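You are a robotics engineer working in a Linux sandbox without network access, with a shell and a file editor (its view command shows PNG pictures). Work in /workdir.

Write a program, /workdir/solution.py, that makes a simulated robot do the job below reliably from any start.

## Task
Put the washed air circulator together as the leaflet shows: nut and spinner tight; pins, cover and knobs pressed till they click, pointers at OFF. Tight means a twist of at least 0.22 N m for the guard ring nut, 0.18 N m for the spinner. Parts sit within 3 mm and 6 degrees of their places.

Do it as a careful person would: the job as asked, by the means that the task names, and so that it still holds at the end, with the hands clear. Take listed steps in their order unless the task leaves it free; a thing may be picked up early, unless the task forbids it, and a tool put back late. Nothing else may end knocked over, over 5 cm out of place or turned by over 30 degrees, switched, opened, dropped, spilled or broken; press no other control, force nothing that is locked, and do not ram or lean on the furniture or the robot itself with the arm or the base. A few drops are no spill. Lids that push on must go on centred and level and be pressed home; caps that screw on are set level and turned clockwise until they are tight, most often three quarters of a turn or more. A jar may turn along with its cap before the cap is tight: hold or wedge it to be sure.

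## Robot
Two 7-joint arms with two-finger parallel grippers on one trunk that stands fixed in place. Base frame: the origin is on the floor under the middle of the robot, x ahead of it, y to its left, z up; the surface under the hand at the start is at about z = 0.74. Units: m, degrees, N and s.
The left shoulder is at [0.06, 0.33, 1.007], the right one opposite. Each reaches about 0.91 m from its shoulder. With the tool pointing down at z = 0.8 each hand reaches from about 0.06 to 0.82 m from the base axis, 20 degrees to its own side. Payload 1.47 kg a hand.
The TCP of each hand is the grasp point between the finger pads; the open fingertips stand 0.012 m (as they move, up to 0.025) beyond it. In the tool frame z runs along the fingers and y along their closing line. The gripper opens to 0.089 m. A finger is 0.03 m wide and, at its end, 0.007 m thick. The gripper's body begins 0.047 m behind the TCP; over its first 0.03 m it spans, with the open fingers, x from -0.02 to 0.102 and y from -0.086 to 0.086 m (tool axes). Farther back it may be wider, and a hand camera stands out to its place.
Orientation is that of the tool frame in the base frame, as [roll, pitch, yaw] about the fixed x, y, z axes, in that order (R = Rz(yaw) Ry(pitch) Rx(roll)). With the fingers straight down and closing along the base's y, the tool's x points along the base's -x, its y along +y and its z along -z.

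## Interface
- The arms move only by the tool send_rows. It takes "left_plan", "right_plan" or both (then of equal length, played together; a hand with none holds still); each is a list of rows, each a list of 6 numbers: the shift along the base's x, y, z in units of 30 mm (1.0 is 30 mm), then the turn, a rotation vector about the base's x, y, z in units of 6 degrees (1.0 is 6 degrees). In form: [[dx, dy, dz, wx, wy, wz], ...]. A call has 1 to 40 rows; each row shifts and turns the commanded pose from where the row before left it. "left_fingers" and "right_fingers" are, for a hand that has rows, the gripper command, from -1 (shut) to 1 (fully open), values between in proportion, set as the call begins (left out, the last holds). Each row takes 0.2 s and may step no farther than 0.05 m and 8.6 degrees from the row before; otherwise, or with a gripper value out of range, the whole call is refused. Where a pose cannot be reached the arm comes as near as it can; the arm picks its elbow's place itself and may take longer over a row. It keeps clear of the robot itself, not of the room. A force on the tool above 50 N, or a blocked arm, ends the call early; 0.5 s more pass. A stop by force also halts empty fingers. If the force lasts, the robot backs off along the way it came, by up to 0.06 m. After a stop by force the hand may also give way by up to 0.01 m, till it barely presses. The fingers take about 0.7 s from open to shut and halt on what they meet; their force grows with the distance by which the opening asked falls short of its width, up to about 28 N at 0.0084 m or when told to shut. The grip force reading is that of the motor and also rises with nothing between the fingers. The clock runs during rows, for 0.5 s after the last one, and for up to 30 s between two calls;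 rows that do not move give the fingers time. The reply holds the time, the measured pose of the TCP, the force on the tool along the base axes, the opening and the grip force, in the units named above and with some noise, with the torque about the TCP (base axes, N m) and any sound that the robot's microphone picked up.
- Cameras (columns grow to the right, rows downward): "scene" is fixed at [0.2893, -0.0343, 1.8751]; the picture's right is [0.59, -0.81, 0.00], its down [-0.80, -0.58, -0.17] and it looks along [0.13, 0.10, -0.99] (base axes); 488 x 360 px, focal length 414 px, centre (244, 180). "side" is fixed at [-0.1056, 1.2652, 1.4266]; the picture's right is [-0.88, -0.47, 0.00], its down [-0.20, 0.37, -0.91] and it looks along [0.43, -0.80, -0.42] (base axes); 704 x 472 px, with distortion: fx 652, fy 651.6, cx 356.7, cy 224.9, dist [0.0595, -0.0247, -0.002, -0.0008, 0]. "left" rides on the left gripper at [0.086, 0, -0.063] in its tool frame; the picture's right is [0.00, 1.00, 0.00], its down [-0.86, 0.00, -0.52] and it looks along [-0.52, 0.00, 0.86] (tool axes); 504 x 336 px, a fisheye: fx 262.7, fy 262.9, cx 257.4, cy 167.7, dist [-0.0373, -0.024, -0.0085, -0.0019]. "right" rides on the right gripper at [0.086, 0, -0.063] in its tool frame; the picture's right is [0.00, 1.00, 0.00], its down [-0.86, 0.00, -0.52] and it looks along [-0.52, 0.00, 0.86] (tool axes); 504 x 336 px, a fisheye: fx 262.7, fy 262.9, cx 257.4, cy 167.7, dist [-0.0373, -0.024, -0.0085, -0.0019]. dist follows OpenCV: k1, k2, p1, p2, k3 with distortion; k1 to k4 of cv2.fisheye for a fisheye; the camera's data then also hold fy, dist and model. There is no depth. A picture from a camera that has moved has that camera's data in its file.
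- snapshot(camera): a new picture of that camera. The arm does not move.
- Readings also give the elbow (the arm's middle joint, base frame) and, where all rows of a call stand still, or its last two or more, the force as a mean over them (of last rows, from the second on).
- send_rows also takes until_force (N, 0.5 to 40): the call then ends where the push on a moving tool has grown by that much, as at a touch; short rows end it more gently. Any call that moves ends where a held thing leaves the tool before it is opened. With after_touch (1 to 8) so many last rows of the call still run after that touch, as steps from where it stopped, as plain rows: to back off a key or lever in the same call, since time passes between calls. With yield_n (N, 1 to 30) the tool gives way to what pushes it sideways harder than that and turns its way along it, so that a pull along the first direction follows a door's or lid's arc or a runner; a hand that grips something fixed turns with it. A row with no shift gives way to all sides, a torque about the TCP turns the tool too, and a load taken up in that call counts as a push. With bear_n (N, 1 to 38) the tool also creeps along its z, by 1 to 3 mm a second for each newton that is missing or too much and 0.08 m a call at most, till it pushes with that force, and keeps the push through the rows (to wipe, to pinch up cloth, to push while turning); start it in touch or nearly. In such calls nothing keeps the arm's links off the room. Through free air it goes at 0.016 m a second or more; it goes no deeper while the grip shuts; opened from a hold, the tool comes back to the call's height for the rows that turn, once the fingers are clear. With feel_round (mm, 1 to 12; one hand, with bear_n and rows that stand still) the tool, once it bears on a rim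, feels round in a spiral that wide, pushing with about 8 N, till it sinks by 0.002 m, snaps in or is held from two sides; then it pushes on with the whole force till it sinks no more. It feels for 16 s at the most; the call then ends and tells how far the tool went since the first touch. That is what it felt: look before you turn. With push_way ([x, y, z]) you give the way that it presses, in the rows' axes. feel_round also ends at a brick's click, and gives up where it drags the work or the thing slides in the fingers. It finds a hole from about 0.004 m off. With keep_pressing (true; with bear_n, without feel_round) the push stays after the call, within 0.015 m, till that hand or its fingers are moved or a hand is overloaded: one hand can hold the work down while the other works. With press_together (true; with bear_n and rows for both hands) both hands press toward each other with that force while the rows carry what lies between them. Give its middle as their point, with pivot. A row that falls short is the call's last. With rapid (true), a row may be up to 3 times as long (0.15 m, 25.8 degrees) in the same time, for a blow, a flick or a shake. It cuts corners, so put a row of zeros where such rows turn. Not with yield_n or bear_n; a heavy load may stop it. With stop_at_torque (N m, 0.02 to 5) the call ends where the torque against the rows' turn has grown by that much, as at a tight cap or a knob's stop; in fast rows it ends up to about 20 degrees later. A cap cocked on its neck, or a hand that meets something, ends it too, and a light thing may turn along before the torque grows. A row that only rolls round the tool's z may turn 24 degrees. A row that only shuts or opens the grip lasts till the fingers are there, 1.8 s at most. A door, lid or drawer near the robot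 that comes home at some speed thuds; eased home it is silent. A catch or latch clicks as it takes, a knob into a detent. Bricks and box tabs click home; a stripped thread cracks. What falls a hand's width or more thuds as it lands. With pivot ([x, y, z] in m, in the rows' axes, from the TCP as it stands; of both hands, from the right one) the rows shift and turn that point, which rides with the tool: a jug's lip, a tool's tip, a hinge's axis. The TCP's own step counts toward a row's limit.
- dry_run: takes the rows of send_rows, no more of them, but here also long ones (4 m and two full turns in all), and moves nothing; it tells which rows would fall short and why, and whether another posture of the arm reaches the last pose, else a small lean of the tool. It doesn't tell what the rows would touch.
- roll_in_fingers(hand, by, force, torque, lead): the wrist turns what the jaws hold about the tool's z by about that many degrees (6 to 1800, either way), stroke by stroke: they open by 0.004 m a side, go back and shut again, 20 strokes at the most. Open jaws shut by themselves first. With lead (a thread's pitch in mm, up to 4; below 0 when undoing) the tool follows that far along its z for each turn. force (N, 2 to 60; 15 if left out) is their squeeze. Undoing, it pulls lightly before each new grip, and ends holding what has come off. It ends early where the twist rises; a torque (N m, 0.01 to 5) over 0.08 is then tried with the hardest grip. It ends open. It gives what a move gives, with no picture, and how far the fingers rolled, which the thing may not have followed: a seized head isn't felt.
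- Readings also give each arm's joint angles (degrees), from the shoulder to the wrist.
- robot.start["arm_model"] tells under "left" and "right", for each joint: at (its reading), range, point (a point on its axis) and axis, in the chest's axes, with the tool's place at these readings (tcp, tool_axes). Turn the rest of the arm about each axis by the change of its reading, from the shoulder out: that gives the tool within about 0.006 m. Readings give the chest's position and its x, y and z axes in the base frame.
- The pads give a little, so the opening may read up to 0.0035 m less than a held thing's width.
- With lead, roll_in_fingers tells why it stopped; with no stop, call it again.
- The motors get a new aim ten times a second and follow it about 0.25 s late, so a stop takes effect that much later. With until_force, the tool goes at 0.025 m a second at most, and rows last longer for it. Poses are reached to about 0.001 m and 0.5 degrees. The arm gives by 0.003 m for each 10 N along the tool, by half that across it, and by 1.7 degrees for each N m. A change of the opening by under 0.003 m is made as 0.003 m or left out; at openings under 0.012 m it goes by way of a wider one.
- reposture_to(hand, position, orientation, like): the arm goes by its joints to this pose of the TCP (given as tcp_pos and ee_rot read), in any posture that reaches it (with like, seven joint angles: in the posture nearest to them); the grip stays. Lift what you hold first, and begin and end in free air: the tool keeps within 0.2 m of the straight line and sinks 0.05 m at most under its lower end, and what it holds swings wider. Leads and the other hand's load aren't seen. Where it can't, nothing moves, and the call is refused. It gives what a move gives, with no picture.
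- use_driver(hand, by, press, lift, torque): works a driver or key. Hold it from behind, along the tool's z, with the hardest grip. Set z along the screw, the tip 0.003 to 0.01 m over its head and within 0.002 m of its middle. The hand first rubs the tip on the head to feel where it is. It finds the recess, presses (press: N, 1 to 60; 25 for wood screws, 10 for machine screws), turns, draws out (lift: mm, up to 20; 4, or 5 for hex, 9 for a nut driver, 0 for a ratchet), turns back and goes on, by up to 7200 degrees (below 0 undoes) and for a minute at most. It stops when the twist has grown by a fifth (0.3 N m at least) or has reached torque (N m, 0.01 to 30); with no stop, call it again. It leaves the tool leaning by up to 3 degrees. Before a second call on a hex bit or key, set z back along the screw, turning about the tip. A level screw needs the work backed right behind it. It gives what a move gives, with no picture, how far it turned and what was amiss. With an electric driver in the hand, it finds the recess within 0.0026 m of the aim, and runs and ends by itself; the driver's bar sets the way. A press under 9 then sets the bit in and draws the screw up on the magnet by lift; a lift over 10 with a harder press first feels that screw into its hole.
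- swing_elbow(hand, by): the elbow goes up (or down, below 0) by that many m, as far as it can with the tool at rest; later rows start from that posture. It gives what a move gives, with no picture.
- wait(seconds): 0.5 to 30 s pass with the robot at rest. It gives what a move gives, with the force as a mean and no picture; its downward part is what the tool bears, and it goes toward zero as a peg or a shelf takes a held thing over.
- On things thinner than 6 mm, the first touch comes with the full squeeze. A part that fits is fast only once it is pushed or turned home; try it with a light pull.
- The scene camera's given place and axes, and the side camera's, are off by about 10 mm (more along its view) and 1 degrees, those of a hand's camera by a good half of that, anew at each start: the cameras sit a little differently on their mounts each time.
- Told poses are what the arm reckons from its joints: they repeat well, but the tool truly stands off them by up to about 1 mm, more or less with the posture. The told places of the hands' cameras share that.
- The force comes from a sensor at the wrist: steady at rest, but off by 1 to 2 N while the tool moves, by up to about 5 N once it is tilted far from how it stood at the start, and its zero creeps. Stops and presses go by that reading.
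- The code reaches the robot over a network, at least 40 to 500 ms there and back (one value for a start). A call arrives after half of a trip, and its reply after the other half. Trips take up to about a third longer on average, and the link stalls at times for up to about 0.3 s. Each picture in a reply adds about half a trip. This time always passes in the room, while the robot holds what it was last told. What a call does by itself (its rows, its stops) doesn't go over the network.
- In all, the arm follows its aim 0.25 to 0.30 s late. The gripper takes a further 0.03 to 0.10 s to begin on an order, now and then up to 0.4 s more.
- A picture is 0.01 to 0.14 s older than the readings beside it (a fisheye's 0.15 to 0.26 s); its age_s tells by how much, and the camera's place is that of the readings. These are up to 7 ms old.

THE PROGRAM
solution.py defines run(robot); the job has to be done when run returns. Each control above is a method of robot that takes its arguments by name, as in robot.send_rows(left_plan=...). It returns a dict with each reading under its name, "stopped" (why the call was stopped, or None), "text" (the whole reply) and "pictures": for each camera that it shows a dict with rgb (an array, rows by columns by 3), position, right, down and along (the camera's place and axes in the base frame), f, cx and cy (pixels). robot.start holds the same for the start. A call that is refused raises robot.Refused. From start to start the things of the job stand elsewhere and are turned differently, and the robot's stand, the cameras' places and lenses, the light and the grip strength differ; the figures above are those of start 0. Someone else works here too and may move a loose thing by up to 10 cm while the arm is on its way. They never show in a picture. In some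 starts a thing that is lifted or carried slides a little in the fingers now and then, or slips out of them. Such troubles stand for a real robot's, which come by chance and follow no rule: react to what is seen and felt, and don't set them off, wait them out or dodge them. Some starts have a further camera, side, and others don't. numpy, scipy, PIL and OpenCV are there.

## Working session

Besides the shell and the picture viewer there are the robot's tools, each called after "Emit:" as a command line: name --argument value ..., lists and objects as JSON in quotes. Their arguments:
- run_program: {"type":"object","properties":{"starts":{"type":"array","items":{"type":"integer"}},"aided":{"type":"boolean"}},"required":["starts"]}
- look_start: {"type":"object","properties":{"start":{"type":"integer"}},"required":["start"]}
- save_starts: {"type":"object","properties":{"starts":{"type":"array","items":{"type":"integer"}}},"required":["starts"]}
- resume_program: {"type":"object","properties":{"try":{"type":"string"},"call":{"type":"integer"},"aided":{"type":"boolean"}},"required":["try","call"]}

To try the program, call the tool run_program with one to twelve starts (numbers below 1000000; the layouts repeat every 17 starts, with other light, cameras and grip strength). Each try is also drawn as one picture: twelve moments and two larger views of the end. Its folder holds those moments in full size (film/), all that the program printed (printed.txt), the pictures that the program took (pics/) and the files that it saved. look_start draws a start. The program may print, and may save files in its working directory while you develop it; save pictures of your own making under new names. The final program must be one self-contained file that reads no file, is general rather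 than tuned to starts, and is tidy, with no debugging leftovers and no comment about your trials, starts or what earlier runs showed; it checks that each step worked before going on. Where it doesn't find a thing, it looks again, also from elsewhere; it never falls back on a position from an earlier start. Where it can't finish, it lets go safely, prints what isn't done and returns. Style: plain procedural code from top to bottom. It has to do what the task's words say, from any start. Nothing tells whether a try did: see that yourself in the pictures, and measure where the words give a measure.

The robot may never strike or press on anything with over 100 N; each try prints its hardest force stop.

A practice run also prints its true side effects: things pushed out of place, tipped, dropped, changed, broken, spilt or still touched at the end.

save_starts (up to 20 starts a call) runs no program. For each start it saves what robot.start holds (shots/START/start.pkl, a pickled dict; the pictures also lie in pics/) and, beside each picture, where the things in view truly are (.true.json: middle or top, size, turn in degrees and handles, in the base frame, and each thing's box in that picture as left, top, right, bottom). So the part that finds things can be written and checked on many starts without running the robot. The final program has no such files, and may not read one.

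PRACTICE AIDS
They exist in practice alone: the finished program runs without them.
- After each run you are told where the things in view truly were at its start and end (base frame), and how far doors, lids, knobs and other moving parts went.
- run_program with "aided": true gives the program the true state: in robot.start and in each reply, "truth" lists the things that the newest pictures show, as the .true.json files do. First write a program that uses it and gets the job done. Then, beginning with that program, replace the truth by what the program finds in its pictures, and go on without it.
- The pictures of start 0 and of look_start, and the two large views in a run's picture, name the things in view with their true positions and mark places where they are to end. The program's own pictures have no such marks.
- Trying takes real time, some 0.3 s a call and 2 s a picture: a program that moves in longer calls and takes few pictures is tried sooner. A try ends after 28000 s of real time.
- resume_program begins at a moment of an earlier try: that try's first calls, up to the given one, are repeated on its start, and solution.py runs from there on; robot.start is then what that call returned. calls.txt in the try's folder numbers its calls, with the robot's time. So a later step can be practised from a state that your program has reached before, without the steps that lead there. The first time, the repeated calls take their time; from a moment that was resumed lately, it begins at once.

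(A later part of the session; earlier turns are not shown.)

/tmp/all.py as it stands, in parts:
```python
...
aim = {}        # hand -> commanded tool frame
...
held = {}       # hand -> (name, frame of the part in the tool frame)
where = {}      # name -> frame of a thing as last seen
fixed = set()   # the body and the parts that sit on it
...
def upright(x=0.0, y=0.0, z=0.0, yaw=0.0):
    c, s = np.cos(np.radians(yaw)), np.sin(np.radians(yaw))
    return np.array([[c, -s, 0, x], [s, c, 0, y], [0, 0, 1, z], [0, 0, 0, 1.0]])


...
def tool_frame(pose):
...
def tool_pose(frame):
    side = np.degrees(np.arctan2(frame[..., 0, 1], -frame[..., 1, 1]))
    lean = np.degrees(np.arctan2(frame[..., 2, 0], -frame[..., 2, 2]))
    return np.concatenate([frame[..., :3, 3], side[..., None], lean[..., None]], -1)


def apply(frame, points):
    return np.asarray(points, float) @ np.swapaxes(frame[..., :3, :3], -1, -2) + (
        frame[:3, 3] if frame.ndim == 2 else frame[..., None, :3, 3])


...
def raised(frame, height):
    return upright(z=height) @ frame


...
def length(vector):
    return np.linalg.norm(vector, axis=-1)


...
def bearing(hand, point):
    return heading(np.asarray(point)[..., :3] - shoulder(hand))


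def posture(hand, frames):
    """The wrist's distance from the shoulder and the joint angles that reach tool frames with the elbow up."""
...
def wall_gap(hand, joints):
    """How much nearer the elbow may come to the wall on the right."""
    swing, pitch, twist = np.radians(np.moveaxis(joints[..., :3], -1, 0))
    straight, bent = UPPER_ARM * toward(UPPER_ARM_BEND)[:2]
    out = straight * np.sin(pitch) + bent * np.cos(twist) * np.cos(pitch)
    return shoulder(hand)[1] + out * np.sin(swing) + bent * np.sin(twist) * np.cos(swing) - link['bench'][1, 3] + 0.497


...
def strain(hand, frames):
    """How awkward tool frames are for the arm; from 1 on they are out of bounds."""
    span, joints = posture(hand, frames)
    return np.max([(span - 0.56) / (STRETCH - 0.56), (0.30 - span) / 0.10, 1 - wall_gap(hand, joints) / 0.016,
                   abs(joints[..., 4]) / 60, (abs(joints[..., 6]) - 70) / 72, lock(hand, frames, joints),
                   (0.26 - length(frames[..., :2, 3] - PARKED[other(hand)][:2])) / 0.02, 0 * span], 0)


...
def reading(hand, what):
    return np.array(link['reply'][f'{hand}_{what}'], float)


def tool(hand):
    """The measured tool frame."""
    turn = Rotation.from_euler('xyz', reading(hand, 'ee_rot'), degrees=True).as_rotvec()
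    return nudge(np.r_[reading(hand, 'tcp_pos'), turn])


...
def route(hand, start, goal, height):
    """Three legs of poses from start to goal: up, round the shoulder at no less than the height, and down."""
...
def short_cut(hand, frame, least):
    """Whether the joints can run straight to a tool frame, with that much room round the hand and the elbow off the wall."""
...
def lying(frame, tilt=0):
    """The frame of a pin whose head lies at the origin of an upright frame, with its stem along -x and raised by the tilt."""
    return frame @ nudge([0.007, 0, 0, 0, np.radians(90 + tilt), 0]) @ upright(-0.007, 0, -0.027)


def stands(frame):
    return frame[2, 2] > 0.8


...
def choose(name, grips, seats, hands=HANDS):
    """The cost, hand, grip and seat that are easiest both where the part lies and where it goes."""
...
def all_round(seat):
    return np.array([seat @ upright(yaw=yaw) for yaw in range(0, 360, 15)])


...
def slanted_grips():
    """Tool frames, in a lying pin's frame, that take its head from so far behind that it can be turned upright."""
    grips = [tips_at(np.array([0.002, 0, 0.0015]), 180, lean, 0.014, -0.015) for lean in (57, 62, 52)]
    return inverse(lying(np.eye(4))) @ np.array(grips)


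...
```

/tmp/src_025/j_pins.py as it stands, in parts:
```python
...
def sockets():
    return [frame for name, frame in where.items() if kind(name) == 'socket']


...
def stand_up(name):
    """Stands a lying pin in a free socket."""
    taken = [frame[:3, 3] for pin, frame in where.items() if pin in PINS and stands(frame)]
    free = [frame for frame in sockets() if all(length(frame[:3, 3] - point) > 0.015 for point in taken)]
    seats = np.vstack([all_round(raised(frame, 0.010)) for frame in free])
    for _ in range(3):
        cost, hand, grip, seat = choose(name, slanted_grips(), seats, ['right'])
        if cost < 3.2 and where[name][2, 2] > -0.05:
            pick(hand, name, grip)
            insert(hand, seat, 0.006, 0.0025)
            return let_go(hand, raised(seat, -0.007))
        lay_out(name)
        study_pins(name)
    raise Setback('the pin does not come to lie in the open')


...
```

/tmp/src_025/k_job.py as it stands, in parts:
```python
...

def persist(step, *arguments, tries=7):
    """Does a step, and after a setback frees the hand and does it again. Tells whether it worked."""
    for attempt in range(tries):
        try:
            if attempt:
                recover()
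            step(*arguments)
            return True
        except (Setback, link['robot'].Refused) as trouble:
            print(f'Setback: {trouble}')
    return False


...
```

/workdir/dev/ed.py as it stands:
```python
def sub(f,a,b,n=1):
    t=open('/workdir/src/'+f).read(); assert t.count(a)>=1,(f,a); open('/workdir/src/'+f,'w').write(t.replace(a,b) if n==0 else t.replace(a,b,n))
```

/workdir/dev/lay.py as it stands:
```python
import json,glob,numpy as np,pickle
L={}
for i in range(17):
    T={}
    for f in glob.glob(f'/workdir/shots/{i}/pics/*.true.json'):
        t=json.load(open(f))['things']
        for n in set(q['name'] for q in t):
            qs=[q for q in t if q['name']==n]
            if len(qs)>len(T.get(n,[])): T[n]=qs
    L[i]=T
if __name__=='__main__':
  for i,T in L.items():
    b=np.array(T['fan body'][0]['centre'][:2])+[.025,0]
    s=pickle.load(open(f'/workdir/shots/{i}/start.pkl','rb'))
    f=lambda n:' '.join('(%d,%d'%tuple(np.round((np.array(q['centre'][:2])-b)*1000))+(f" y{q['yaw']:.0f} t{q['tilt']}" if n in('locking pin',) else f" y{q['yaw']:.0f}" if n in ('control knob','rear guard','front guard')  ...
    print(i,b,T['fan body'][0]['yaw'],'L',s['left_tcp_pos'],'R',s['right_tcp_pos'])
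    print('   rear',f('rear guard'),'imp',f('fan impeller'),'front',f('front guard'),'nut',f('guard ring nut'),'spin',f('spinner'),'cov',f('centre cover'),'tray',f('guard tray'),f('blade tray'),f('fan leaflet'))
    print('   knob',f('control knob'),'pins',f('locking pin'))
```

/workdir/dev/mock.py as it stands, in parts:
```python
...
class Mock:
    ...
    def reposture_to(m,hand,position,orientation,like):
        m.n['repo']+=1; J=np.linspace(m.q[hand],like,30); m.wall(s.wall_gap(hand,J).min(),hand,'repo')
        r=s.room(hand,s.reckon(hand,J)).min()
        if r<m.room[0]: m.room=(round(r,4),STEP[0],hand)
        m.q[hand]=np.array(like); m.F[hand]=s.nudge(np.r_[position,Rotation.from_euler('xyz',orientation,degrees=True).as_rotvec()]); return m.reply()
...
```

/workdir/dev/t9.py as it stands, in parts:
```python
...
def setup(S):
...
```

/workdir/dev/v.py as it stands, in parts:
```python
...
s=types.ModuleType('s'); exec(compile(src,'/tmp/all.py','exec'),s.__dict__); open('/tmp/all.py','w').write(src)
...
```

```bash
cd /workdir && cut -c1-230 runs/028_start1/log.txt | tail -42
```

```text
1356.7 #0  > fit_pin pin 2
1356.7 #0   > press pin 2
1358.1 #1    . send r 2  (0.6646 -0.0139 0.9557 s87 l9) F [-0.7, 0.7, 0.1] Tz -0.02 o 0.0217 q3 3 q7 -63 q5 6 q6 74 ey -0.233  
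1361.3 #2    . repo r 0  (0.2303 -0.3304 0.9999 s-0 l5) F [-0.7, 0.9, -0.6] Tz -0.01 o 0.0217 q3 0 q7 0 q5 0 q6 88 ey -0.329  
1362.5 #3    . send r 2  (0.2295 -0.3298 0.9997 s0 l5) F [-0.6, 1.0, -0.3] Tz -0.01 o 0.0217 q3 -0 q7 -0 q5 0 q6 88 ey -0.331  
1364.8 #4    . repo l 0  (0.6400 0.0137 0.9902 s-28 l20) F [-0.5, -0.6, -0.2] Tz 0.04 o 0.0425 q3 -0 q7 0 q5 0 q6 47 ey 0.254  
1366.0 #5    . send l 2  (0.6409 0.0161 0.9712 s-28 l20) F [0.0, -0.4, -0.7] Tz 0.03 o 0.0425 q3 -0 q7 0 q5 -0 q6 44 ey 0.253  
1367.4 #6    . send l 1 {'left_fingers': 1.0} (0.6409 0.0161 0.9710 s-28 l20) F [-0.08, -0.51, -0.72] Tz 0.03 o 0.0887 q3 -0 q7 0 q5 -0 q6 44 ey 0.253  
1367.4 #7    fit pin 2 moved [-0.4  0.6  0. ] share 0.97 err [-1.   0.1 -1.4] true [0.666, 0.002, 0.89] yaw 42.0/-18 tilt 2/1
1369.3 #8    . send l 1 {'left_fingers': -1.0} (0.6409 0.0161 0.9710 s-28 l20) F [-0.08, -0.51, -0.72] Tz 0.03 o 0.0 q3 -0 q7 0 q5 -0 q6 44 ey 0.253  
1370.5 #9    . send l 2  (0.6406 0.0162 0.9804 s-28 l20) F [-0.2, -0.5, -0.6] Tz 0.03 o 0.0 q3 -0 q7 0 q5 -0 q6 45 ey 0.254  
1371.8 #10    . repo l 0  (0.6719 -0.0014 0.9804 s-30 l16) F [-0.1, -0.4, -0.7] Tz 0.01 o 0.0 q3 0 q7 -2 q5 0 q6 57 ey 0.233  
1373.2 #11    . send l 3  (0.6707 -0.0020 0.9492 s-30 l16) F [-0.1, -0.5, -0.4] Tz 0.02 o 0.0 q3 0 q7 -2 q5 0 q6 52 ey 0.232  
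1374.8 #12    . send l 4 {'until_force': 6} (0.6713 -0.0011 0.9381 s-30 l16) F [-0.13, -0.48, -0.4] Tz 0.02 o 0.0 q3 1 q7 -2 q5 0 q6 51 ey 0.232  
1375.9 #13    . send l 2  (0.6720 -0.0019 0.9363 s-30 l16) F [-0.3, -0.4, -0.5] Tz 0.04 o 0.0 q3 1 q7 -2 q5 0 q6 50 ey 0.231  
1377.1 #14    . send l 2  (0.6704 -0.0017 0.9344 s-30 l16) F [0.2, -0.4, -0.4] Tz 0.02 o 0.0 q3 1 q7 -2 q5 0 q6 50 ey 0.232  
1378.3 #15    . send l 2  (0.6718 -0.0016 0.9322 s-30 l16) F [-0.2, -0.4, -0.5] Tz 0.03 o 0.0 q3 1 q7 -2 q5 0 q6 50 ey 0.231  
1379.5 #16    . send l 2  (0.6716 -0.0020 0.9307 s-30 l16) F [-0.2, 0.0, 0.9] Tz 0.03 o 0.0 q3 1 q7 -2 q5 0 q6 50 ey 0.231  
1380.7 #17    . send l 2  (0.6714 -0.0017 0.9306 s-30 l16) F [0.4, -0.7, 3.4] Tz 0.03 o 0.0 q3 1 q7 -2 q5 0 q6 49 ey 0.231  
1380.7 #17          T fan bod [0.595, 0.091, 0.82] 0| rear gu [0.624, 0.089, 0.86] 0| front g [0.611, 0.09, 0.903] 0| locking [0.522, 0.093, 0.886] 0| locking [0.666, 0.002, 0.89] 2|
1381.9 #18    . send l 2  (0.6720 -0.0020 0.9305 s-30 l16) F [-1.1, 0.3, 6.5] Tz 0.02 o 0.0 q3 1 q7 -2 q5 0 q6 49 ey 0.231  
1381.9 #18          T fan bod [0.595, 0.091, 0.82] 0| rear gu [0.624, 0.089, 0.86] 0| front g [0.611, 0.09, 0.903] 0| locking [0.522, 0.093, 0.886] 0| locking [0.666, 0.002, 0.89] 2|
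1383.1 #19    . send l 2  (0.6719 -0.0018 0.9305 s-30 l17) F [0.9, -0.2, 9.2] Tz 0.02 o 0.0 q3 1 q7 -2 q5 0 q6 49 ey 0.232  
1383.1 #19          T fan bod [0.595, 0.091, 0.82] 0| rear gu [0.624, 0.089, 0.86] 0| front g [0.611, 0.09, 0.903] 0| locking [0.522, 0.093, 0.886] 0| locking [0.666, 0.002, 0.89] 2|
1384.2 #20    . send l 2  (0.6723 -0.0019 0.9306 s-30 l17) F [-0.8, 0.0, 12.3] Tz 0.02 o 0.0 q3 1 q7 -2 q5 0 q6 48 ey 0.232  
1384.2 #20          T fan bod [0.595, 0.091, 0.82] 0| rear gu [0.624, 0.089, 0.86] 0| front g [0.611, 0.09, 0.903] 0| locking [0.522, 0.093, 0.886] 0| locking [0.666, 0.002, 0.89] 2|
1385.4 #21    . send l 2  (0.6716 -0.0013 0.9305 s-30 l17) F [0.5, -0.4, 15.0] Tz 0.02 o 0.0 q3 1 q7 -2 q5 0 q6 48 ey 0.233  
1385.4 #21          T fan bod [0.595, 0.091, 0.82] 0| rear gu [0.624, 0.089, 0.86] 0| front g [0.611, 0.09, 0.903] 0| locking [0.522, 0.093, 0.886] 0| locking [0.666, 0.002, 0.89] 1|
1386.6 #22    . send l 2  (0.6719 -0.0016 0.9304 s-30 l17) F [-0.3, 0.1, 18.1] Tz 0.01 o 0.0 q3 1 q7 -2 q5 0 q6 48 ey 0.233  
1386.6 #22          T fan bod [0.595, 0.091, 0.82] 0| rear gu [0.624, 0.089, 0.86] 0| front g [0.611, 0.09, 0.903] 0| locking [0.522, 0.093, 0.886] 0| locking [0.666, 0.002, 0.89] 2|
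1387.8 #23    . send l 2  (0.6721 -0.0017 0.9303 s-30 l17) F [0.0, -0.1, 19.9] Tz 0.01 o 0.0 q3 1 q7 -2 q5 0 q6 47 ey 0.233  
1387.8 #23          T fan bod [0.595, 0.091, 0.82] 0| rear gu [0.624, 0.089, 0.86] 0| front g [0.611, 0.09, 0.903] 0| locking [0.522, 0.093, 0.886] 0| locking [0.666, 0.002, 0.89] 3|
1388.9 #24    . send l 2  (0.6706 -0.0014 0.9303 s-30 l18) F [0.1, 0.2, 22.1] Tz 0.01 o 0.0 q3 1 q7 -2 q5 0 q6 47 ey 0.234  
1388.9 #24          T fan bod [0.595, 0.091, 0.82] 0| rear gu [0.624, 0.089, 0.86] 0| front g [0.611, 0.09, 0.903] 0| locking [0.522, 0.093, 0.886] 0| locking [0.666, 0.002, 0.89] 2|
1390.1 #25    . send l 2  (0.6717 -0.0018 0.9296 s-30 l18) F [0.1, -0.1, 25.0] Tz 0.02 o 0.0 q3 1 q7 -2 q5 0 q6 46 ey 0.234  
1390.1 #25          T fan bod [0.595, 0.091, 0.82] 0| rear gu [0.624, 0.089, 0.86] 0| front g [0.611, 0.09, 0.903] 0| locking [0.522, 0.093, 0.886] 0| locking [0.666, 0.002, 0.889] 3|
1391.3 #26    . send l 2  (0.6718 -0.0015 0.9295 s-30 l18) F [-0.1, -0.3, 26.0] Tz 0.02 o 0.0 q3 1 q7 -2 q5 0 q6 46 ey 0.234  
1391.3 #26          T fan bod [0.595, 0.091, 0.82] 0| rear gu [0.624, 0.089, 0.86] 0| front g [0.611, 0.09, 0.903] 0| locking [0.522, 0.093, 0.886] 0| locking [0.666, 0.002, 0.889] 2|
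1392.4 #27    . send l 2  (0.6709 -0.0006 0.9259 s-30 l18) F [2.0, -0.6, 23.0] Tz 0.02 o 0.0 q3 1 q7 -2 q5 0 q6 46 ey 0.234  {'heard': 'snap'}
1392.4 #27          T fan bod [0.595, 0.091, 0.82] 0| rear gu [0.624, 0.089, 0.86] 0| front g [0.611, 0.09, 0.903] 0| locking [0.522, 0.093, 0.886] 0| locking [0.666, 0.003, 0.885] 0|
1394.6 #28    . send l 7  (0.6714 -0.0016 0.9530 s-30 l16) F [-0.2, -0.5, -0.8] Tz 0.01 o 0.0 q3 1 q7 -2 q5 0 q6 53 ey 0.233  
```

```bash
cd /workdir; grep -n "thud\|left the\|slip" runs/02[0-5]_start*/log.txt | cut -c1-330 | head -30; cat runs/025_start*/printed.txt | sort | uniq -c | sort -rn | cut -c1-200
```

```text
runs/023_start10/log.txt:1330:1923.5 #1073    . send l 2  (0.6058 0.0441 0.9041 s-0 l1) F [-1.1, 0.7, 4.8] Tz 0.01 o 0.0 q3 1 q7 28 ey 0.242 stopped in row 2 (left hand): the force on the tool passed its limit at 50 N (the readings are from after the stop); the commanded pose is now the mea {'heard': 'thud', 'hardest press of ba
runs/023_start7/log.txt:1104:1441.5 #894   . send l 6  (0.6667 0.0020 0.9560 s-30 l18) F [1.9, 1.3, -0.9] Tz -0.1 o 0.0064 q3 2 q7 -1 ey 0.239 stopped in row 6 (left hand): the held thing left the tool; the commanded pose is now the measured one 
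runs/023_start7/log.txt:1105:1441.5 #894   ! recover Setback('the left hand was stopped as it rose: stopped in row 6 (left hand): the held thing left the tool; the commanded pose is now the measured one')
runs/023_start9/log.txt:1214:1602.6 #1007     . repo r 0  (0.5644 -0.2512 0.8558 s-35 l-0) F [0.1, 0.3, -0.2] Tz 0.0 o 0.0 q3 7 q7 45 ey -0.319 stopped (right hand): the held thing left the tool; the commanded pose is now the measured one {'heard': 'thud', 'stopped (right hand)': 'the held thing left the tool; the commanded pose
runs/023_start9/log.txt:1215:1602.6 #1007     ! lay_out Setback('the right arm was stopped on its way: stopped (right hand): the held thing left the tool; the commanded pose is now the measured one')
runs/023_start9/log.txt:1216:1602.6 #1007    ! stand_up Setback('the right arm was stopped on its way: stopped (right hand): the held thing left the tool; the commanded pose is now the measured one')
runs/023_start9/log.txt:1217:1602.6 #1007   ! fit_pin Setback('the right arm was stopped on its way: stopped (right hand): the held thing left the tool; the commanded pose is now the measured one')
runs/025_start12/log.txt:747: 943.5 #599      . send r 6  (0.6934 -0.2529 0.8458 s15 l24) F [0.0, -0.2, 0.2] Tz 0.05 o 0.0 q3 1 q7 -16 ey -0.311 stopped in row 6 (right hand): the held thing left the tool; the commanded pose is now the measured one 
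runs/025_start12/log.txt:748: 943.5 #599      ! pick Setback('the right hand was stopped as it rose: stopped in row 6 (right hand): the held thing left the tool; the commanded pose is now the measured one')
runs/025_start12/log.txt:749: 943.5 #599     ! bring Setback('the right hand was stopped as it rose: stopped in row 6 (right hand): the held thing left the tool; the commanded pose is now the measured one')
runs/025_start12/log.txt:750: 943.5 #599    ! install Setback('the right hand was stopped as it rose: stopped in row 6 (right hand): the held thing left the tool; the commanded pose is now the measured one')
runs/025_start12/log.txt:751: 943.5 #599   ! fit_front_guard Setback('the right hand was stopped as it rose: stopped in row 6 (right hand): the held thing left the tool; the commanded pose is now the measured one')
runs/025_start12/log.txt:797: 981.4 #627      . send r 7  (0.6917 -0.2538 0.9437 s15 l24) F [0.0, -0.4, 0.3] Tz 0.07 o 0.0 q3 2 q7 -14 ey -0.317 stopped in row 5 (right hand): the held thing left the tool; the commanded pose is now the measured one 
runs/025_start12/log.txt:798: 981.4 #627      ! insert Setback('the right arm was stopped on its way: stopped in row 5 (right hand): the held thing left the tool; the commanded pose is now the measured one')
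runs/025_start12/log.txt:799: 981.4 #627     ! bring Setback('the right arm was stopped on its way: stopped in row 5 (right hand): the held thing left the tool; the commanded pose is now the measured one')
runs/025_start12/log.txt:800: 981.4 #627    ! install Setback('the right arm was stopped on its way: stopped in row 5 (right hand): the held thing left the tool; the commanded pose is now the measured one')
runs/025_start12/log.txt:801: 981.4 #627   ! fit_front_guard Setback('the right arm was stopped on its way: stopped in row 5 (right hand): the held thing left the tool; the commanded pose is now the measured one')
runs/025_start12/log.txt:1410:1581.0 #1092   . send r 6  (0.6933 0.0323 0.9860 s38 l49) F [-0.5, 0.4, 0.0] Tz -0.03 o 0.0216 q3 -62 q7 125 ey -0.164  {'heard': 'thud'}
runs/025_start2/log.txt:1222:1683.5 #1002      . send r 1 {'right_fingers': -1.0} (0.4498 -0.1833 0.7821 s88 l-0) F [-1.72, -0.04, 3.44] Tz -0.03 o 0.0 q3 -0 q7 -68 ey -0.294 stopped in row 1 (right hand): the held thing left the tool; the commanded pose is now the measured one 
runs/025_start2/log.txt:1503:1996.4 #1207   . send r 6  (0.6328 0.0671 0.9937 s35 l42) F [-0.5, 0.4, -0.5] Tz -0.12 o 0.0211 q3 91 q7 144 ey -0.119  {'heard': 'thud'}
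runs/025_start5/log.txt:2017:2956.4 #1666   . send r 1 {'right_fingers': -0.5157657657657658} (0.6905 0.0582 0.9444 s33 l49) F [-2.38, 0.66, -1.87] Tz -0.14 o 0.0216 q3 82 q7 -138 ey -0.260  {'heard': 'thud'}
runs/025_start8/log.txt:533: 534.7 #420      . send l 7  (0.4309 0.4127 0.9749 s-30 l-0) F [-0.1, -0.2, -0.7] Tz 0.01 o 0.0 q3 -1 q7 -42 ey 0.323 stopped in row 7 (left hand): the held thing left the tool; the commanded pose is now the measured one 
runs/025_start8/log.txt:534: 534.7 #420      ! insert Setback('the left arm was stopped on its way: stopped in row 7 (left hand): the held thing left the tool; the commanded pose is now the measured one')
runs/025_start8/log.txt:535: 534.7 #420     ! bring Setback('the left arm was stopped on its way: stopped in row 7 (left hand): the held thing left the tool; the commanded pose is now the measured one')
runs/025_start8/log.txt:536: 534.7 #420    ! install Setback('the left arm was stopped on its way: stopped in row 7 (left hand): the held thing left the tool; the commanded pose is now the measured one')
runs/025_start8/log.txt:537: 534.7 #420   ! fit_rear_guard Setback('the left arm was stopped on its way: stopped in row 7 (left hand): the held thing left the tool; the commanded pose is now the measured one')
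runs/025_start8/log.txt:595: 587.8 #458      . send l 7  (0.4345 0.5420 0.9695 s11 l0) F [-0.8, -0.4, -0.9] Tz 0.01 o 0.0 q3 -3 q7 -18 ey 0.338 stopped in row 7 (left hand): the held thing left the tool; the commanded pose is now the measured one 
runs/025_start8/log.txt:596: 587.8 #458      ! insert Setback('the left arm was stopped on its way: stopped in row 7 (left hand): the held thing left the tool; the commanded pose is now the measured one')
runs/025_start8/log.txt:597: 587.8 #458     ! bring Setback('the left arm was stopped on its way: stopped in row 7 (left hand): the held thing left the tool; the commanded pose is now the measured one')
runs/025_start8/log.txt:598: 587.8 #458    ! install Setback('the left arm was stopped on its way: stopped in row 7 (left hand): the held thing left the tool; the commanded pose is now the measured one')
     18 Setback: the pin did not click
     17 Setback: the right hand was stopped as it rose: None
      8 The air circulator is put together.
      4 Setback: the pin did not go into its place
      3 Setback: the right arm was stopped on its way: out of reach
      3 Setback: the pin is not where it was
      3 Setback: the fingers did not close on the knob
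      3 Not done: pin 3, cover
      2 Setback: the left arm was stopped on its way: stopped in row 7 (left hand): the held thing left the tool; the commanded pose is now the measured one
      2 Setback: the fingers did not close on the pin
      1 Setback: the right hand was stopped as it rose: stopped in row 6 (right hand): the held thing left the tool; the commanded pose is now the measured one
      1 Setback: the right arm was stopped on its way: stopped in row 8 (right hand): the arm was blocked; the commanded pose is now the measured one
      1 Setback: the right arm was stopped on its way: stopped in row 5 (right hand): the held thing left the tool; the commanded pose is now the measured one
      1 Setback: the fingers met something beside the front guard
      1 Setback: the body is not where it was
      1 Not done: pin 2, pin 3, cover
```

```bash
cd /workdir/dev && (python mock.py 0 1 2 3 5 > /tmp/m1.txt 2>&1 & python mock.py 6 9 10 12 15 > /tmp/m2.txt 2>&1; wait); cat /tmp/m1.txt /tmp/m2.txt | cut -c1-220
```

```text
The air circulator is put together.
0 {'rows': 703, 'repo': 182} wall gap -0.0019 room (np.float64(0.0083), 'rear guard', 'left') 32s
   wall -0.0162 start right repo (0.398 -0.236 1.066 s-180 l-0) [  50.  -29.  -27.  124.  -13.   82. -152.] ['calibrate', 'call_on', 'park', 'travel', 'swing_over']
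The air circulator is put together.
1 {'rows': 641, 'repo': 159} wall gap -0.0162 room (np.float64(0.0086), 'rear guard', 'left') 26s
The air circulator is put together.
2 {'rows': 704, 'repo': 166} wall gap 0.0416 room (np.float64(0.0087), 'rear guard', 'left') 33s
   wall -0.0070 start right repo (0.401 -0.230 1.048 s180 l0) [  20.  -24.   -3.  127.   -1.   77. -162.] ['calibrate', 'call_on', 'park', 'travel', 'swing_over']
The air circulator is put together.
3 {'rows': 642, 'repo': 171} wall gap -0.0070 room (np.float64(0.0167), 'front guard', 'right') 25s
   wall -0.0150 start right repo (0.430 -0.171 1.030 s180 l0) [  50.  -16.  -24.  122.   -7.   73. -151.] ['calibrate', 'call_on', 'park', 'travel', 'swing_over']
The air circulator is put together.
5 {'rows': 670, 'repo': 177} wall gap -0.0150 room (np.float64(0.0172), 'front guard', 'right') 26s
The air circulator is put together.
6 {'rows': 725, 'repo': 182} wall gap -0.0020 room (np.float64(0.0162), 'front guard', 'right') 36s
The air circulator is put together.
9 {'rows': 649, 'repo': 164} wall gap 0.0458 room (np.float64(0.0159), 'pin 3', 'right') 25s
   wall -0.0123 start right repo (0.433 -0.288 1.026 s-180 l-0) [  25.  -21.  -16.  127.   -6.   73. -168.] ['calibrate', 'call_on', 'park', 'travel', 'swing_over']
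The air circulator is put together.
10 {'rows': 706, 'repo': 178} wall gap -0.0123 room (np.float64(0.0033), 'pin 3', 'right') 36s
   wall -0.0040 start right repo (0.472 -0.305 1.018 s180 l-0) [  60.  -20.  -49.  121.  -16.   73. -163.] ['calibrate', 'call_on', 'park', 'travel', 'swing_over']
The air circulator is put together.
12 {'rows': 640, 'repo': 157} wall gap -0.0040 room (np.float64(0.0161), 'knob 1', 'left') 27s
The air circulator is put together.
15 {'rows': 640, 'repo': 158} wall gap 0.0003 room (np.float64(0.016), 'pin 2', 'right') 26s
```

```bash
cd /workdir/dev && cat > t40.py <<'EOF'
from t9 import *
for px in (0.30,0.26,0.23):
  print('park',px)
  for S in range(17):
    setup(S); s.fixed.add('body'); s.held.clear(); h='right'
    for hh in s.HANDS: s.aim[hh]=s.tool(hh)
    q=s.reading(h,'joint angles'); G=s.tool_frame((px,-0.33,1.0,0,5)); qg=s.posture(h,G)[1]
    up,ac,dn=s.route(h,s.tool_pose(s.aim[h]),s.tool_pose(G),1.0)
    J=s.posture(h,s.tool_frame(ac))[1]
    lin=s.wall_gap(h,np.linspace(q,qg,30))
    print(S,'start gap %.3f'%lin[0],'linear min %.3f'%lin.min(),'end %.3f'%lin[-1],'route min %.3f'%s.wall_gap(h,J).min(),q.round(),qg.round(),s.short_cut(h,G,0.016))
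EOF
python t40.py | awk 'NR<=18 || NR>=37'
```

```text
park 0.3
0 start gap 0.001 linear min -0.003 end 0.027 route min 0.006 [  20.  -24.   -3.  128.   -1.   76. -162.] [  0. -54.   0. 154.   0.  75.  -0.] False
1 start gap -0.014 linear min -0.017 end 0.077 route min 0.057 [  50.  -29.  -27.  124.  -13.   82. -152.] [ -0. -54.   0. 154.  -0.  75.  -0.] False
2 start gap 0.219 linear min 0.077 end 0.077 route min 0.076 [-59. -36.  48. 130.  26.  77. 157.] [  0. -54.   0. 154.   0.  75.  -0.] True
3 start gap -0.005 linear min -0.008 end 0.022 route min 0.001 [  20.  -24.   -3.  127.   -1.   77. -162.] [  0. -54.   0. 154.   0.  75.  -0.] False
4 start gap -0.011 linear min -0.011 end 0.077 route min 0.056 [  43.  -30.  -23.  128.  -11.   81. -155.] [  0. -54.   0. 154.   0.  75.  -0.] True
5 start gap -0.013 linear min -0.039 end 0.027 route min 0.007 [  50.  -16.  -24.  122.   -7.   73. -151.] [ -0. -54.   0. 154.  -0.  75.  -0.] False
6 start gap -0.014 linear min -0.016 end 0.014 route min -0.000 [  20.  -25.   -3.  127.   -1.   77. -163.] [  0. -54.   0. 154.   0.  75.  -0.] False
7 start gap -0.020 linear min -0.020 end 0.076 route min 0.055 [  47.  -31.  -25.  126.  -13.   83. -153.] [ -0. -54.   0. 154.  -0.  75.  -0.] True
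8 start gap -0.009 linear min -0.010 end 0.027 route min -0.000 [  22.  -31.    4.  138.    2.   73. -155.] [  0. -54.   0. 154.   0.  75.  -0.] True
9 start gap 0.185 linear min 0.077 end 0.077 route min 0.071 [-52. -29.  43. 131.  20.  73. 161.] [ -0. -54.   0. 154.  -0.  75.  -0.] True
10 start gap -0.011 linear min -0.015 end 0.027 route min 0.021 [  25.  -21.  -16.  127.   -6.   73. -168.] [  0. -54.   0. 154.   0.  75.  -0.] False
11 start gap -0.013 linear min -0.019 end 0.077 route min 0.057 [  56.  -27.  -30.  121.  -13.   83. -150.] [ -0. -54.   0. 154.  -0.  75.  -0.] False
12 start gap -0.003 linear min -0.020 end 0.077 route min 0.075 [  60.  -20.  -49.  121.  -16.   73. -163.] [  0. -54.   0. 154.   0.  75.  -0.] False
13 start gap -0.007 linear min -0.018 end 0.027 route min 0.023 [  30.  -16.  -21.  121.   -6.   74. -169.] [  0. -54.   0. 154.   0.  75.  -0.] False
14 start gap -0.021 linear min -0.031 end 0.077 route min 0.057 [  64.  -27.  -35.  118.  -15.   85. -147.] [  0. -54.   0. 154.   0.  75.  -0.] False
15 start gap 0.012 linear min -0.021 end 0.077 route min 0.068 [  70.  -17.  -51.  120.  -14.   71. -155.] [ -0. -54.   0. 154.  -0.  75.  -0.] False
16 start gap -0.011 linear min -0.066 end 0.022 route min 0.015 [  72.  -10.  -56.  116.   -8.   70. -161.] [  0. -54.   0. 154.   0.  75.  -0.] False
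park 0.23
0 start gap 0.001 linear min -0.009 end 0.027 route min 0.004 [  20.  -24.   -3.  128.   -1.   76. -162.] [  0. -73.   0. 160.   0.  88.  -0.] False
1 start gap -0.014 linear min -0.028 end 0.077 route min 0.054 [  50.  -29.  -27.  124.  -13.   82. -152.] [ -0. -73.   0. 160.   0.  88.  -0.] False
2 start gap 0.219 linear min 0.077 end 0.077 route min 0.076 [-59. -36.  48. 130.  26.  77. 157.] [  0. -73.   0. 160.   0.  88.  -0.] True
3 start gap -0.005 linear min -0.015 end 0.021 route min -0.000 [  20.  -24.   -3.  127.   -1.   77. -162.] [  0. -73.   0. 160.  -0.  88.  -0.] False
4 start gap -0.011 linear min -0.019 end 0.077 route min 0.055 [  43.  -30.  -23.  128.  -11.   81. -155.] [  0. -73.   0. 160.   0.  88.  -0.] False
5 start gap -0.013 linear min -0.056 end 0.027 route min 0.001 [  50.  -16.  -24.  122.   -7.   73. -151.] [ -0. -73.   0. 160.   0.  88.  -0.] False
6 start gap -0.014 linear min -0.022 end 0.014 route min -0.000 [  20.  -25.   -3.  127.   -1.   77. -163.] [  0. -73.   0. 160.   0.  88.  -0.] False
7 start gap -0.020 linear min -0.028 end 0.076 route min 0.054 [  47.  -31.  -25.  126.  -13.   83. -153.] [ -0. -73.   0. 160.   0.  88.  -0.] False
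8 start gap -0.009 linear min -0.014 end 0.027 route min -0.000 [  22.  -31.    4.  138.    2.   73. -155.] [  0. -73.   0. 160.  -0.  88.  -0.] False
9 start gap 0.185 linear min 0.077 end 0.077 route min 0.064 [-52. -29.  43. 131.  20.  73. 161.] [ -0. -73.   0. 160.   0.  88.  -0.] True
10 start gap -0.011 linear min -0.023 end 0.027 route min 0.019 [  25.  -21.  -16.  127.   -6.   73. -168.] [  0. -73.   0. 160.   0.  88.  -0.] False
11 start gap -0.013 linear min -0.034 end 0.078 route min 0.054 [  56.  -27.  -30.  121.  -13.   83. -150.] [ -0. -73.   0. 160.   0.  88.  -0.] False
12 start gap -0.003 linear min -0.038 end 0.076 route min 0.075 [  60.  -20.  -49.  121.  -16.   73. -163.] [  0. -73.   0. 160.  -0.  88.  -0.] False
13 start gap -0.007 linear min -0.028 end 0.027 route min 0.022 [  30.  -16.  -21.  121.   -6.   74. -169.] [  0. -73.   0. 160.   0.  88.  -0.] False
14 start gap -0.021 linear min -0.048 end 0.077 route min 0.053 [  64.  -27.  -35.  118.  -15.   85. -147.] [  0. -73.   0. 160.   0.  88.  -0.] False
15 start gap 0.012 linear min -0.044 end 0.077 route min 0.064 [  70.  -17.  -51.  120.  -14.   71. -155.] [ -0. -73.   0. 160.   0.  88.  -0.] False
16 start gap -0.011 linear min -0.091 end 0.021 route min 0.012 [  72.  -10.  -56.  116.   -8.   70. -161.] [  0. -73.   0. 160.  -0.  88.  -0.] False
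```

```bash
cd /workdir/dev && sed -i "s/        if r<m.room\[0\]: m.room=(round(r,4),STEP\[0\],hand)/        if r<0.012: print('   room %.4f'%r,STEP[0],hand,pp(m.F[hand]),m.q[hand].round(),np.round(position,3),np.round(like),[f.name for f in traceback.extract_stack()][-7:-2])\n        if r<m.room[0]: m.room=(round(r,4),STEP[0],hand)/" mock.py && (python mock.py 10 0 > /tmp/m1.txt 2>&1 & python mock.py 7 8 > /tmp/m2.txt 2>&1; wait); cat /tmp/m1.txt /tmp/m2.txt | cut -c1-260
```

```text
   wall -0.0123 start right repo (0.433 -0.288 1.026 s-180 l-0) [  25.  -21.  -16.  127.   -6.   73. -168.] ['calibrate', 'call_on', 'park', 'travel', 'swing_over']
   room 0.0092 rear guard left (0.545 0.173 0.923 s-66 l29) [ 11.   2.   0. 129.  40.  39. -84.] [0.55 0.2  0.92] [  9.   2.   0. 129.  36.  39. -81.] ['bring', 'pick', 'hover', 'travel', 'swing_over']
   room 0.0115 pin 2 right (0.388 -0.330 1.117 s-68 l1) [  1. -28.   0. 119.  -1.  89.  69.] [ 0.39 -0.33  1.12] [  0. -28.   0. 119.  -1.  89.  75.] ['fit_pin', 'stand_up', 'lay_out', 'travel', 'swing_over']
   room 0.0106 pin 2 right (0.387 -0.331 1.117 s-74 l1) [  0. -28.   0. 119.  -1.  89.  75.] [ 0.39 -0.33  1.12] [  0. -28.   0. 119.  -1.  89.  81.] ['fit_pin', 'stand_up', 'lay_out', 'travel', 'swing_over']
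   room 0.0106 pin 2 right (0.387 -0.331 1.117 s-81 l1) [  0. -28.   0. 119.  -1.  89.  81.] [ 0.39 -0.33  1.12] [ -0. -28.   0. 119.  -0.  89.  87.] ['fit_pin', 'stand_up', 'lay_out', 'travel', 'swing_over']
   room 0.0103 pin 2 right (0.387 -0.331 1.117 s-87 l0) [ -0. -28.   0. 119.  -0.  89.  87.] [ 0.39 -0.33  1.12] [ -0. -28.   0. 119.  -0.  89.  93.] ['fit_pin', 'stand_up', 'lay_out', 'travel', 'swing_over']
   room 0.0103 pin 2 right (0.387 -0.331 1.116 s-93 l-0) [ -0. -28.   0. 119.  -0.  89.  93.] [ 0.39 -0.33  1.12] [  0. -27.   0. 118.   0.  89.  87.] ['fit_pin', 'stand_up', 'lay_out', 'travel', 'swing_over']
   room 0.0038 pin 3 right (0.431 -0.244 1.117 s85 l32) [ -7. -22.   0. 120.  32.  85. -96.] [ 0.42 -0.26  1.12] [  -9.  -22.    0.  119.   32.   89. -102.] ['bring', 'pick', 'hover', 'travel', 'swing_over']
   room 0.0033 pin 3 right (0.420 -0.258 1.112 s90 l32) [  -9.  -22.    0.  119.   32.   88. -102.] [ 0.43 -0.25  1.11] [ -7. -20.   0. 118.  32.  86. -99.] ['fit_pin', 'bring', 'insert', 'travel', 'swing_over']
The air circulator is put together.
10 {'rows': 705, 'repo': 185} wall gap -0.0123 room (np.float64(0.0033), 'pin 3', 'right') 39s
   room 0.0083 rear guard left (0.448 0.175 0.923 s-70 l29) [ 13. -15.   0. 146.  40.  39. -87.] [0.45 0.2  0.92] [ 11. -15.   0. 147.  35.  38. -81.] ['bring', 'pick', 'hover', 'travel', 'swing_over']
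The air circulator is put together.
0 {'rows': 703, 'repo': 184} wall gap -0.0019 room (np.float64(0.0083), 'rear guard', 'left') 32s
   wall -0.0213 start right repo (0.390 -0.250 1.067 s-180 l0) [  47.  -31.  -25.  126.  -13.   83. -153.] ['calibrate', 'call_on', 'park', 'travel', 'swing_over']
The air circulator is put together.
7 {'rows': 708, 'repo': 166} wall gap -0.0213 room (np.float64(0.0167), 'knob 2', 'right') 31s
   wall -0.0096 start right repo (0.345 -0.184 1.014 s180 l-0) [  22.  -31.    4.  138.    2.   73. -155.] ['calibrate', 'call_on', 'park', 'travel', 'swing_over']
   room 0.0083 rear guard left (0.448 0.174 0.923 s-70 l29) [ 13. -15.   0. 146.  40.  39. -87.] [0.45 0.2  0.92] [ 11. -15.   0. 147.  35.  38. -81.] ['bring', 'pick', 'hover', 'travel', 'swing_over']
The air circulator is put together.
8 {'rows': 703, 'repo': 177} wall gap -0.0096 room (np.float64(0.0083), 'rear guard', 'left') 32s
```

```bash
cd /workdir/dev && cat > t41.py <<'EOF'
from t9 import *
for S in range(17):
    setup(S); B=s.where['body']; s.fixed.add('body')
    st=[(n,[i for i in range(3) if s.length((s.where[n]-s.where[f'socket {i}'])[:2,3])<0.01]) for n in s.PINS if n in s.where and s.stands(s.where[n])]
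    for n,z in (('knob 1',0),('knob 2',0),('nut',.1),('impeller',.124),('spinner',.15),('rear guard',.1),('front guard',.136)): s.where[n]=B@s.upright(z=z); s.fixed.add(n)
    for m in s.PINS: s.where.pop(m,0)
    out=[]
    for x in (-0.03,0.02,0.07):
      o='x%.2f'%x
      for y in (-0.07,0,0.07):
        p=s.apply(s.where['tray 1'],(x,y,0.004)); o+=' '
        for turn in (0,10):
          F=s.lying(s.upright(*p,s.bearing('right',p)+180+turn)); G=F@s.slanted_grips()[0]
          o+='%.1f/'%s.strain('right',G)
        o+='q%d'%s.posture('right',G)[1][5]
      out.append(o)
    p=s.apply(s.where['tray 1'],(0.02,0,0.004)); s.where['pin 1']=s.lying(s.upright(*p,s.bearing('right',p)+180))
    c=[s.choose('pin 1',s.slanted_grips(),s.all_round(s.raised(s.where[f'socket {k}'],0.01)),['right'])[0] for k in range(3)]
    print('%2d'%S,B[:2,3].round(2),[x[1] for x in st],np.round(c,1),' | '.join(out),flush=True)
EOF
python t41.py
```

```text
 0 [0.47 0.14] [] [1.3 1.3 1.3] x-0.03 1.1/1.0/q-91 0.9/0.9/q-85 0.6/0.6/q-78 | x0.02 0.8/0.7/q-81 0.6/0.5/q-77 0.3/0.3/q-71 | x0.07 0.4/0.4/q-72 0.2/0.3/q-69 0.0/0.3/q-64
 1 [0.62 0.09] [[0]] [0.9 0.9 0.9] x-0.03 0.1/0.3/q-66 0.0/0.3/q-64 0.0/0.3/q-61 | x0.02 0.0/0.3/q-59 0.0/0.3/q-57 0.0/0.3/q-55 | x0.07 0.0/0.3/q-52 0.0/0.3/q-51 0.0/0.3/q-48
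 2 [0.62 0.09] [] [0.9 0.9 0.9] x-0.03 0.1/0.3/q-66 0.0/0.3/q-64 0.0/0.3/q-61 | x0.02 0.0/0.3/q-59 0.0/0.3/q-57 0.0/0.3/q-55 | x0.07 0.0/0.3/q-52 0.0/0.3/q-51 0.0/0.3/q-48
 3 [0.72 0.14] [[1]] [1.1 1.  1. ] x-0.03 0.0/0.3/q-52 0.0/0.3/q-49 0.0/0.4/q-46 | x0.02 0.0/0.4/q-45 0.0/0.4/q-43 0.0/0.5/q-40 | x0.07 0.0/0.5/q-38 0.0/0.5/q-36 0.0/0.6/q-33
 4 [0.62 0.09] [] [0.9 0.9 0.9] x-0.03 0.1/0.3/q-66 0.0/0.3/q-64 0.0/0.3/q-61 | x0.02 0.0/0.3/q-59 0.0/0.3/q-57 0.0/0.3/q-55 | x0.07 0.0/0.3/q-52 0.0/0.3/q-51 0.0/0.3/q-48
 5 [0.67 0.14] [] [1. 1. 1.] x-0.03 0.0/0.3/q-58 0.0/0.3/q-55 0.0/0.3/q-52 | x0.02 0.0/0.3/q-51 0.0/0.3/q-49 0.0/0.4/q-46 | x0.07 0.0/0.4/q-45 0.0/0.4/q-43 0.0/0.5/q-39
 6 [0.66 0.15] [] [1.  1.  0.9] x-0.03 0.0/0.3/q-59 0.0/0.3/q-56 0.0/0.3/q-53 | x0.02 0.0/0.3/q-53 0.0/0.3/q-50 0.0/0.4/q-47 | x0.07 0.0/0.4/q-46 0.0/0.4/q-44 0.0/0.4/q-40
 7 [0.61 0.09] [] [0.9 0.9 0.9] x-0.03 0.2/0.3/q-67 0.0/0.3/q-65 0.0/0.3/q-62 | x0.02 0.0/0.3/q-60 0.0/0.3/q-58 0.0/0.3/q-56 | x0.07 0.0/0.3/q-53 0.0/0.3/q-52 0.0/0.3/q-49
 8 [0.47 0.14] [] [1.3 1.3 1.3] x-0.03 1.1/1.0/q-91 0.9/0.9/q-85 0.6/0.6/q-78 | x0.02 0.8/0.7/q-81 0.6/0.5/q-77 0.3/0.3/q-71 | x0.07 0.4/0.4/q-72 0.2/0.3/q-69 0.0/0.3/q-64
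 9 [0.72 0.09] [[0]] [1. 1. 1.] x-0.03 0.0/0.3/q-52 0.0/0.3/q-51 0.0/0.3/q-48 | x0.02 0.0/0.4/q-45 0.0/0.4/q-44 0.0/0.4/q-42 | x0.07 0.0/0.5/q-39 0.0/0.5/q-37 0.0/0.6/q-35
10 [0.57 0.14] [] [0.9 0.9 0.9] x-0.03 0.4/0.4/q-72 0.2/0.3/q-69 0.0/0.3/q-64 | x0.02 0.0/0.3/q-65 0.0/0.3/q-62 0.0/0.3/q-58 | x0.07 0.0/0.3/q-58 0.0/0.3/q-55 0.0/0.3/q-52
11 [0.67 0.09] [] [1. 1. 1.] x-0.03 0.0/0.3/q-59 0.0/0.3/q-57 0.0/0.3/q-55 | x0.02 0.0/0.3/q-52 0.0/0.3/q-51 0.0/0.3/q-48 | x0.07 0.0/0.4/q-45 0.0/0.4/q-44 0.0/0.4/q-42
12 [0.67 0.09] [[0]] [1. 1. 1.] x-0.03 0.0/0.3/q-59 0.0/0.3/q-57 0.0/0.3/q-55 | x0.02 0.0/0.3/q-52 0.0/0.3/q-51 0.0/0.3/q-48 | x0.07 0.0/0.4/q-45 0.0/0.4/q-44 0.0/0.4/q-42
13 [0.67 0.14] [[0]] [1. 1. 1.] x-0.03 0.0/0.3/q-58 0.0/0.3/q-55 0.0/0.3/q-52 | x0.02 0.0/0.3/q-51 0.0/0.3/q-49 0.0/0.4/q-46 | x0.07 0.0/0.4/q-45 0.0/0.4/q-42 0.0/0.5/q-39
14 [0.72 0.09] [] [1. 1. 1.] x-0.03 0.0/0.3/q-52 0.0/0.3/q-51 0.0/0.3/q-48 | x0.02 0.0/0.4/q-45 0.0/0.4/q-44 0.0/0.4/q-42 | x0.07 0.0/0.5/q-39 0.0/0.5/q-37 0.0/0.6/q-35
15 [0.67 0.09] [[0]] [1. 1. 1.] x-0.03 0.0/0.3/q-59 0.0/0.3/q-57 0.0/0.3/q-55 | x0.02 0.0/0.3/q-52 0.0/0.3/q-51 0.0/0.3/q-48 | x0.07 0.0/0.4/q-45 0.0/0.4/q-44 0.0/0.4/q-42
16 [0.71 0.14] [[1]] [1.1 1.  1. ] x-0.03 0.0/0.3/q-53 0.0/0.3/q-50 0.0/0.3/q-47 | x0.02 0.0/0.4/q-46 0.0/0.4/q-44 0.0/0.4/q-41 | x0.07 0.0/0.5/q-39 0.0/0.5/q-37 0.0/0.6/q-34
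```

```bash
cd /workdir && grep -n "! grasp\|! study_pins\|! locate\|! hover\|! pick Setback('the .* is not" runs/025_start*/log.txt | cut -c1-150; f=$(grep -l "did not close on the knob" runs/025_start*/log.txt | head -1); L=$(grep -n "! grasp.*close on the knob" $f | head -1 | cut -d: -f1); sed -n "$((L-22)),$((L+3))p" $f | cut -c1-200
```

```text
runs/025_start0/log.txt:1254:1844.7 #1042     ! study_pins Setback('the pin is not where it was')
runs/025_start12/log.txt:201: 230.2 #170       ! grasp Setback('the fingers did not close on the knob')
runs/025_start14/log.txt:798:1213.1 #665       ! grasp Setback('the fingers met something beside the front guard')
runs/025_start2/log.txt:1223:1683.5 #1002      ! grasp Setback('the fingers did not close on the pin')
runs/025_start2/log.txt:1315:1784.0 #1073    ! study_pins Setback('the pin is not where it was')
runs/025_start3/log.txt:180: 219.7 #154       ! grasp Setback('the fingers did not close on the knob')
runs/025_start4/log.txt:91: 125.2 #84       ! grasp Setback('the fingers did not close on the knob')
runs/025_start4/log.txt:1378:1645.0 #1125    ! study_pins Setback('the pin is not where it was')
runs/025_start5/log.txt:1122:1743.4 #915      ! grasp Setback('the fingers did not close on the pin')
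runs/025_start8/log.txt:97: 106.0 #73      ! locate Setback('the body is not where it was')
 200.9 #152     choose knob 2 cost 0.00 right (0.5278 -0.0806 0.7741 s-29 l0) (0.5651 0.0453 0.7981 s-15 l0)
 200.9 #152     > locate right
 208.1 #153      . repo r 0  (0.6078 0.0991 0.9463 s-10 l37) F [0.0, 0.0, 0.2] Tz 0.0 o 0.0888 q3 -2 q7 80 ey -0.185  
 209.4 #154      . send r 3  (0.6076 0.0985 0.9166 s-10 l37) F [-0.1, -0.2, 0.0] Tz 0.02 o 0.0888 q3 -3 q7 83 ey -0.180  
 213.7 #156      . repo r 0  (0.6514 0.0369 0.9167 s80 l37) F [0.3, 0.0, -0.1] Tz 0.05 o 0.0888 q3 1 q7 -84 ey -0.244  
 214.7 #157      . send r 2  (0.6505 0.0374 0.9167 s80 l37) F [0.2, -0.2, 0.1] Tz 0.04 o 0.0888 q3 1 q7 -83 ey -0.244  
 214.7 #158      fit body moved [ 0.  -0.8 -0.3] share 0.83 err [ 0.3 -0.6  0.2] true [0.645, 0.09, 0.82] yaw -90.0/-90 tilt 0/0
 214.7 #158     > pick right knob 2
 216.2 #159      . send r 1 {'right_fingers': -0.09909909909909909} (0.6506 0.0373 0.9167 s80 l37) F [0.23, -0.06, 0.08] Tz 0.06 o 0.04 q3 1 q7 -83 ey -0.244  
 219.7 #160      . repo r 0  (0.5275 -0.0814 0.8196 s-29 l0) F [-0.2, -0.2, 0.0] Tz 0.0 o 0.04 q3 -2 q7 56 ey -0.252  
 220.7 #161      . send r 2  (0.5282 -0.0803 0.8185 s-29 l-0) F [0.0, -0.5, 0.3] Tz 0.01 o 0.04 q3 -2 q7 56 ey -0.251  
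 220.7 #162      fit knob 2 moved [-0.5  0.4  0. ] share 0.77 err [ 0.3 -0.2  0.2] true [0.527, -0.08, 0.752] yaw -90.0/-104 tilt 0/0
 220.7 #162      fit pointer moved [-0.1  0.1  0. ] share 0.98 err [ 0.3 -0.1  0.2] true [0.527, -0.08, 0.752] yaw -90.0/-90 tilt 0/0
 220.7 #162      > grasp right knob 2 0.0268
 222.9 #163       . send r 6 {'until_force': 6} (0.5275 -0.0806 0.7958 s-15 l0) F [0.0, -0.43, -0.02] Tz 0.01 o 0.04 q3 0 q7 43 ey -0.251  
 223.9 #164       . send r 2  (0.5277 -0.0806 0.7920 s-15 l0) F [0.1, -0.3, 0.1] Tz 0.01 o 0.04 q3 0 q7 43 ey -0.250  
 225.0 #165       . send r 2  (0.5274 -0.0801 0.7880 s-15 l0) F [-0.3, -0.4, 0.0] Tz 0.01 o 0.04 q3 0 q7 43 ey -0.249  
 226.0 #166       . send r 2  (0.5272 -0.0799 0.7844 s-15 l0) F [0.2, 0.1, 0.1] Tz 0.01 o 0.04 q3 0 q7 43 ey -0.248  
 227.0 #167       . send r 2  (0.5272 -0.0801 0.7802 s-15 l0) F [0.1, -0.2, -0.1] Tz 0.01 o 0.04 q3 0 q7 43 ey -0.247  
 228.0 #168       . send r 2  (0.5273 -0.0801 0.7762 s-15 l0) F [0.1, -0.4, 0.5] Tz 0.01 o 0.04 q3 0 q7 43 ey -0.246  
 229.0 #169       . send r 2  (0.5274 -0.0800 0.7743 s-15 l0) F [0.2, -0.4, 0.3] Tz 0.01 o 0.04 q3 0 q7 43 ey -0.246  
 230.2 #170       . send r 1 {'right_fingers': -1.0} (0.5274 -0.0800 0.7743 s-15 l0) F [0.08, -0.25, 0.08] Tz 0.01 o 0.0 q3 0 q7 43 ey -0.246  
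 230.2 #170       ! grasp Setback('the fingers did not close on the knob')
 230.2 #170      ! pick Setback('the fingers did not close on the knob')
 230.2 #170     ! bring Setback('the fingers did not close on the knob')
 230.2 #170    ! install Setback('the fingers did not close on the knob')
```

```bash
cd /workdir/dev && python - <<'EOF'
from ed import sub
sub('j_pins.py','''    """Stands a lying pin in a free socket."""
''','''    """Stands a lying pin in the first free socket that is handy."""
''')
sub('j_pins.py','''    free = [frame for frame in sockets() if all(length(frame[:3, 3] - point) > 0.015 for point in taken)]
    seats = np.vstack([all_round(raised(frame, 0.010)) for frame in free])
    for _ in range(3):
        cost, hand, grip, seat = choose(name, slanted_grips(), seats, ['right'])
''','''    free = [all_round(raised(frame, 0.010)) for frame in sockets() if all(length(frame[:3, 3] - point) > 0.015 for point in taken)]
    for _ in range(3):
        cost, hand, grip, seat = min((choose(name, slanted_grips(), seats, ['right']) for seats in free), key=lambda way: max(way[0], 2.5))
''')
sub('k_job.py',"def persist(step, *arguments, tries=7):","def persist(step, *arguments, tries=9):")
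EOF
python mock.py 10 2 | cut -c1-200 | grep -v "room 0.01"; sh mk.sh
```

```text
   wall -0.0123 start right repo (0.433 -0.288 1.026 s-180 l-0) [  25.  -21.  -16.  127.   -6.   73. -168.] ['calibrate', 'call_on', 'park', 'travel', 'swing_over']
   room 0.0092 rear guard left (0.545 0.173 0.923 s-66 l29) [ 11.   2.   0. 129.  40.  39. -84.] [0.55 0.2  0.92] [  9.   2.   0. 129.  36.  39. -81.] ['bring', 'pick', 'hover', 'travel', 'swing_over'
The air circulator is put together.
10 {'rows': 707, 'repo': 183} wall gap -0.0123 room (np.float64(0.0092), 'rear guard', 'left') 39s
   room 0.0087 rear guard left (0.597 0.124 0.923 s-69 l29) [ 15.  13.   0. 115.  38.  40. -81.] [0.6  0.15 0.92] [ 13.  13.   0. 116.  33.  39. -75.] ['bring', 'pick', 'hover', 'travel', 'swing_over'
The air circulator is put together.
2 {'rows': 704, 'repo': 166} wall gap 0.0416 room (np.float64(0.0087), 'rear guard', 'left') 35s
```

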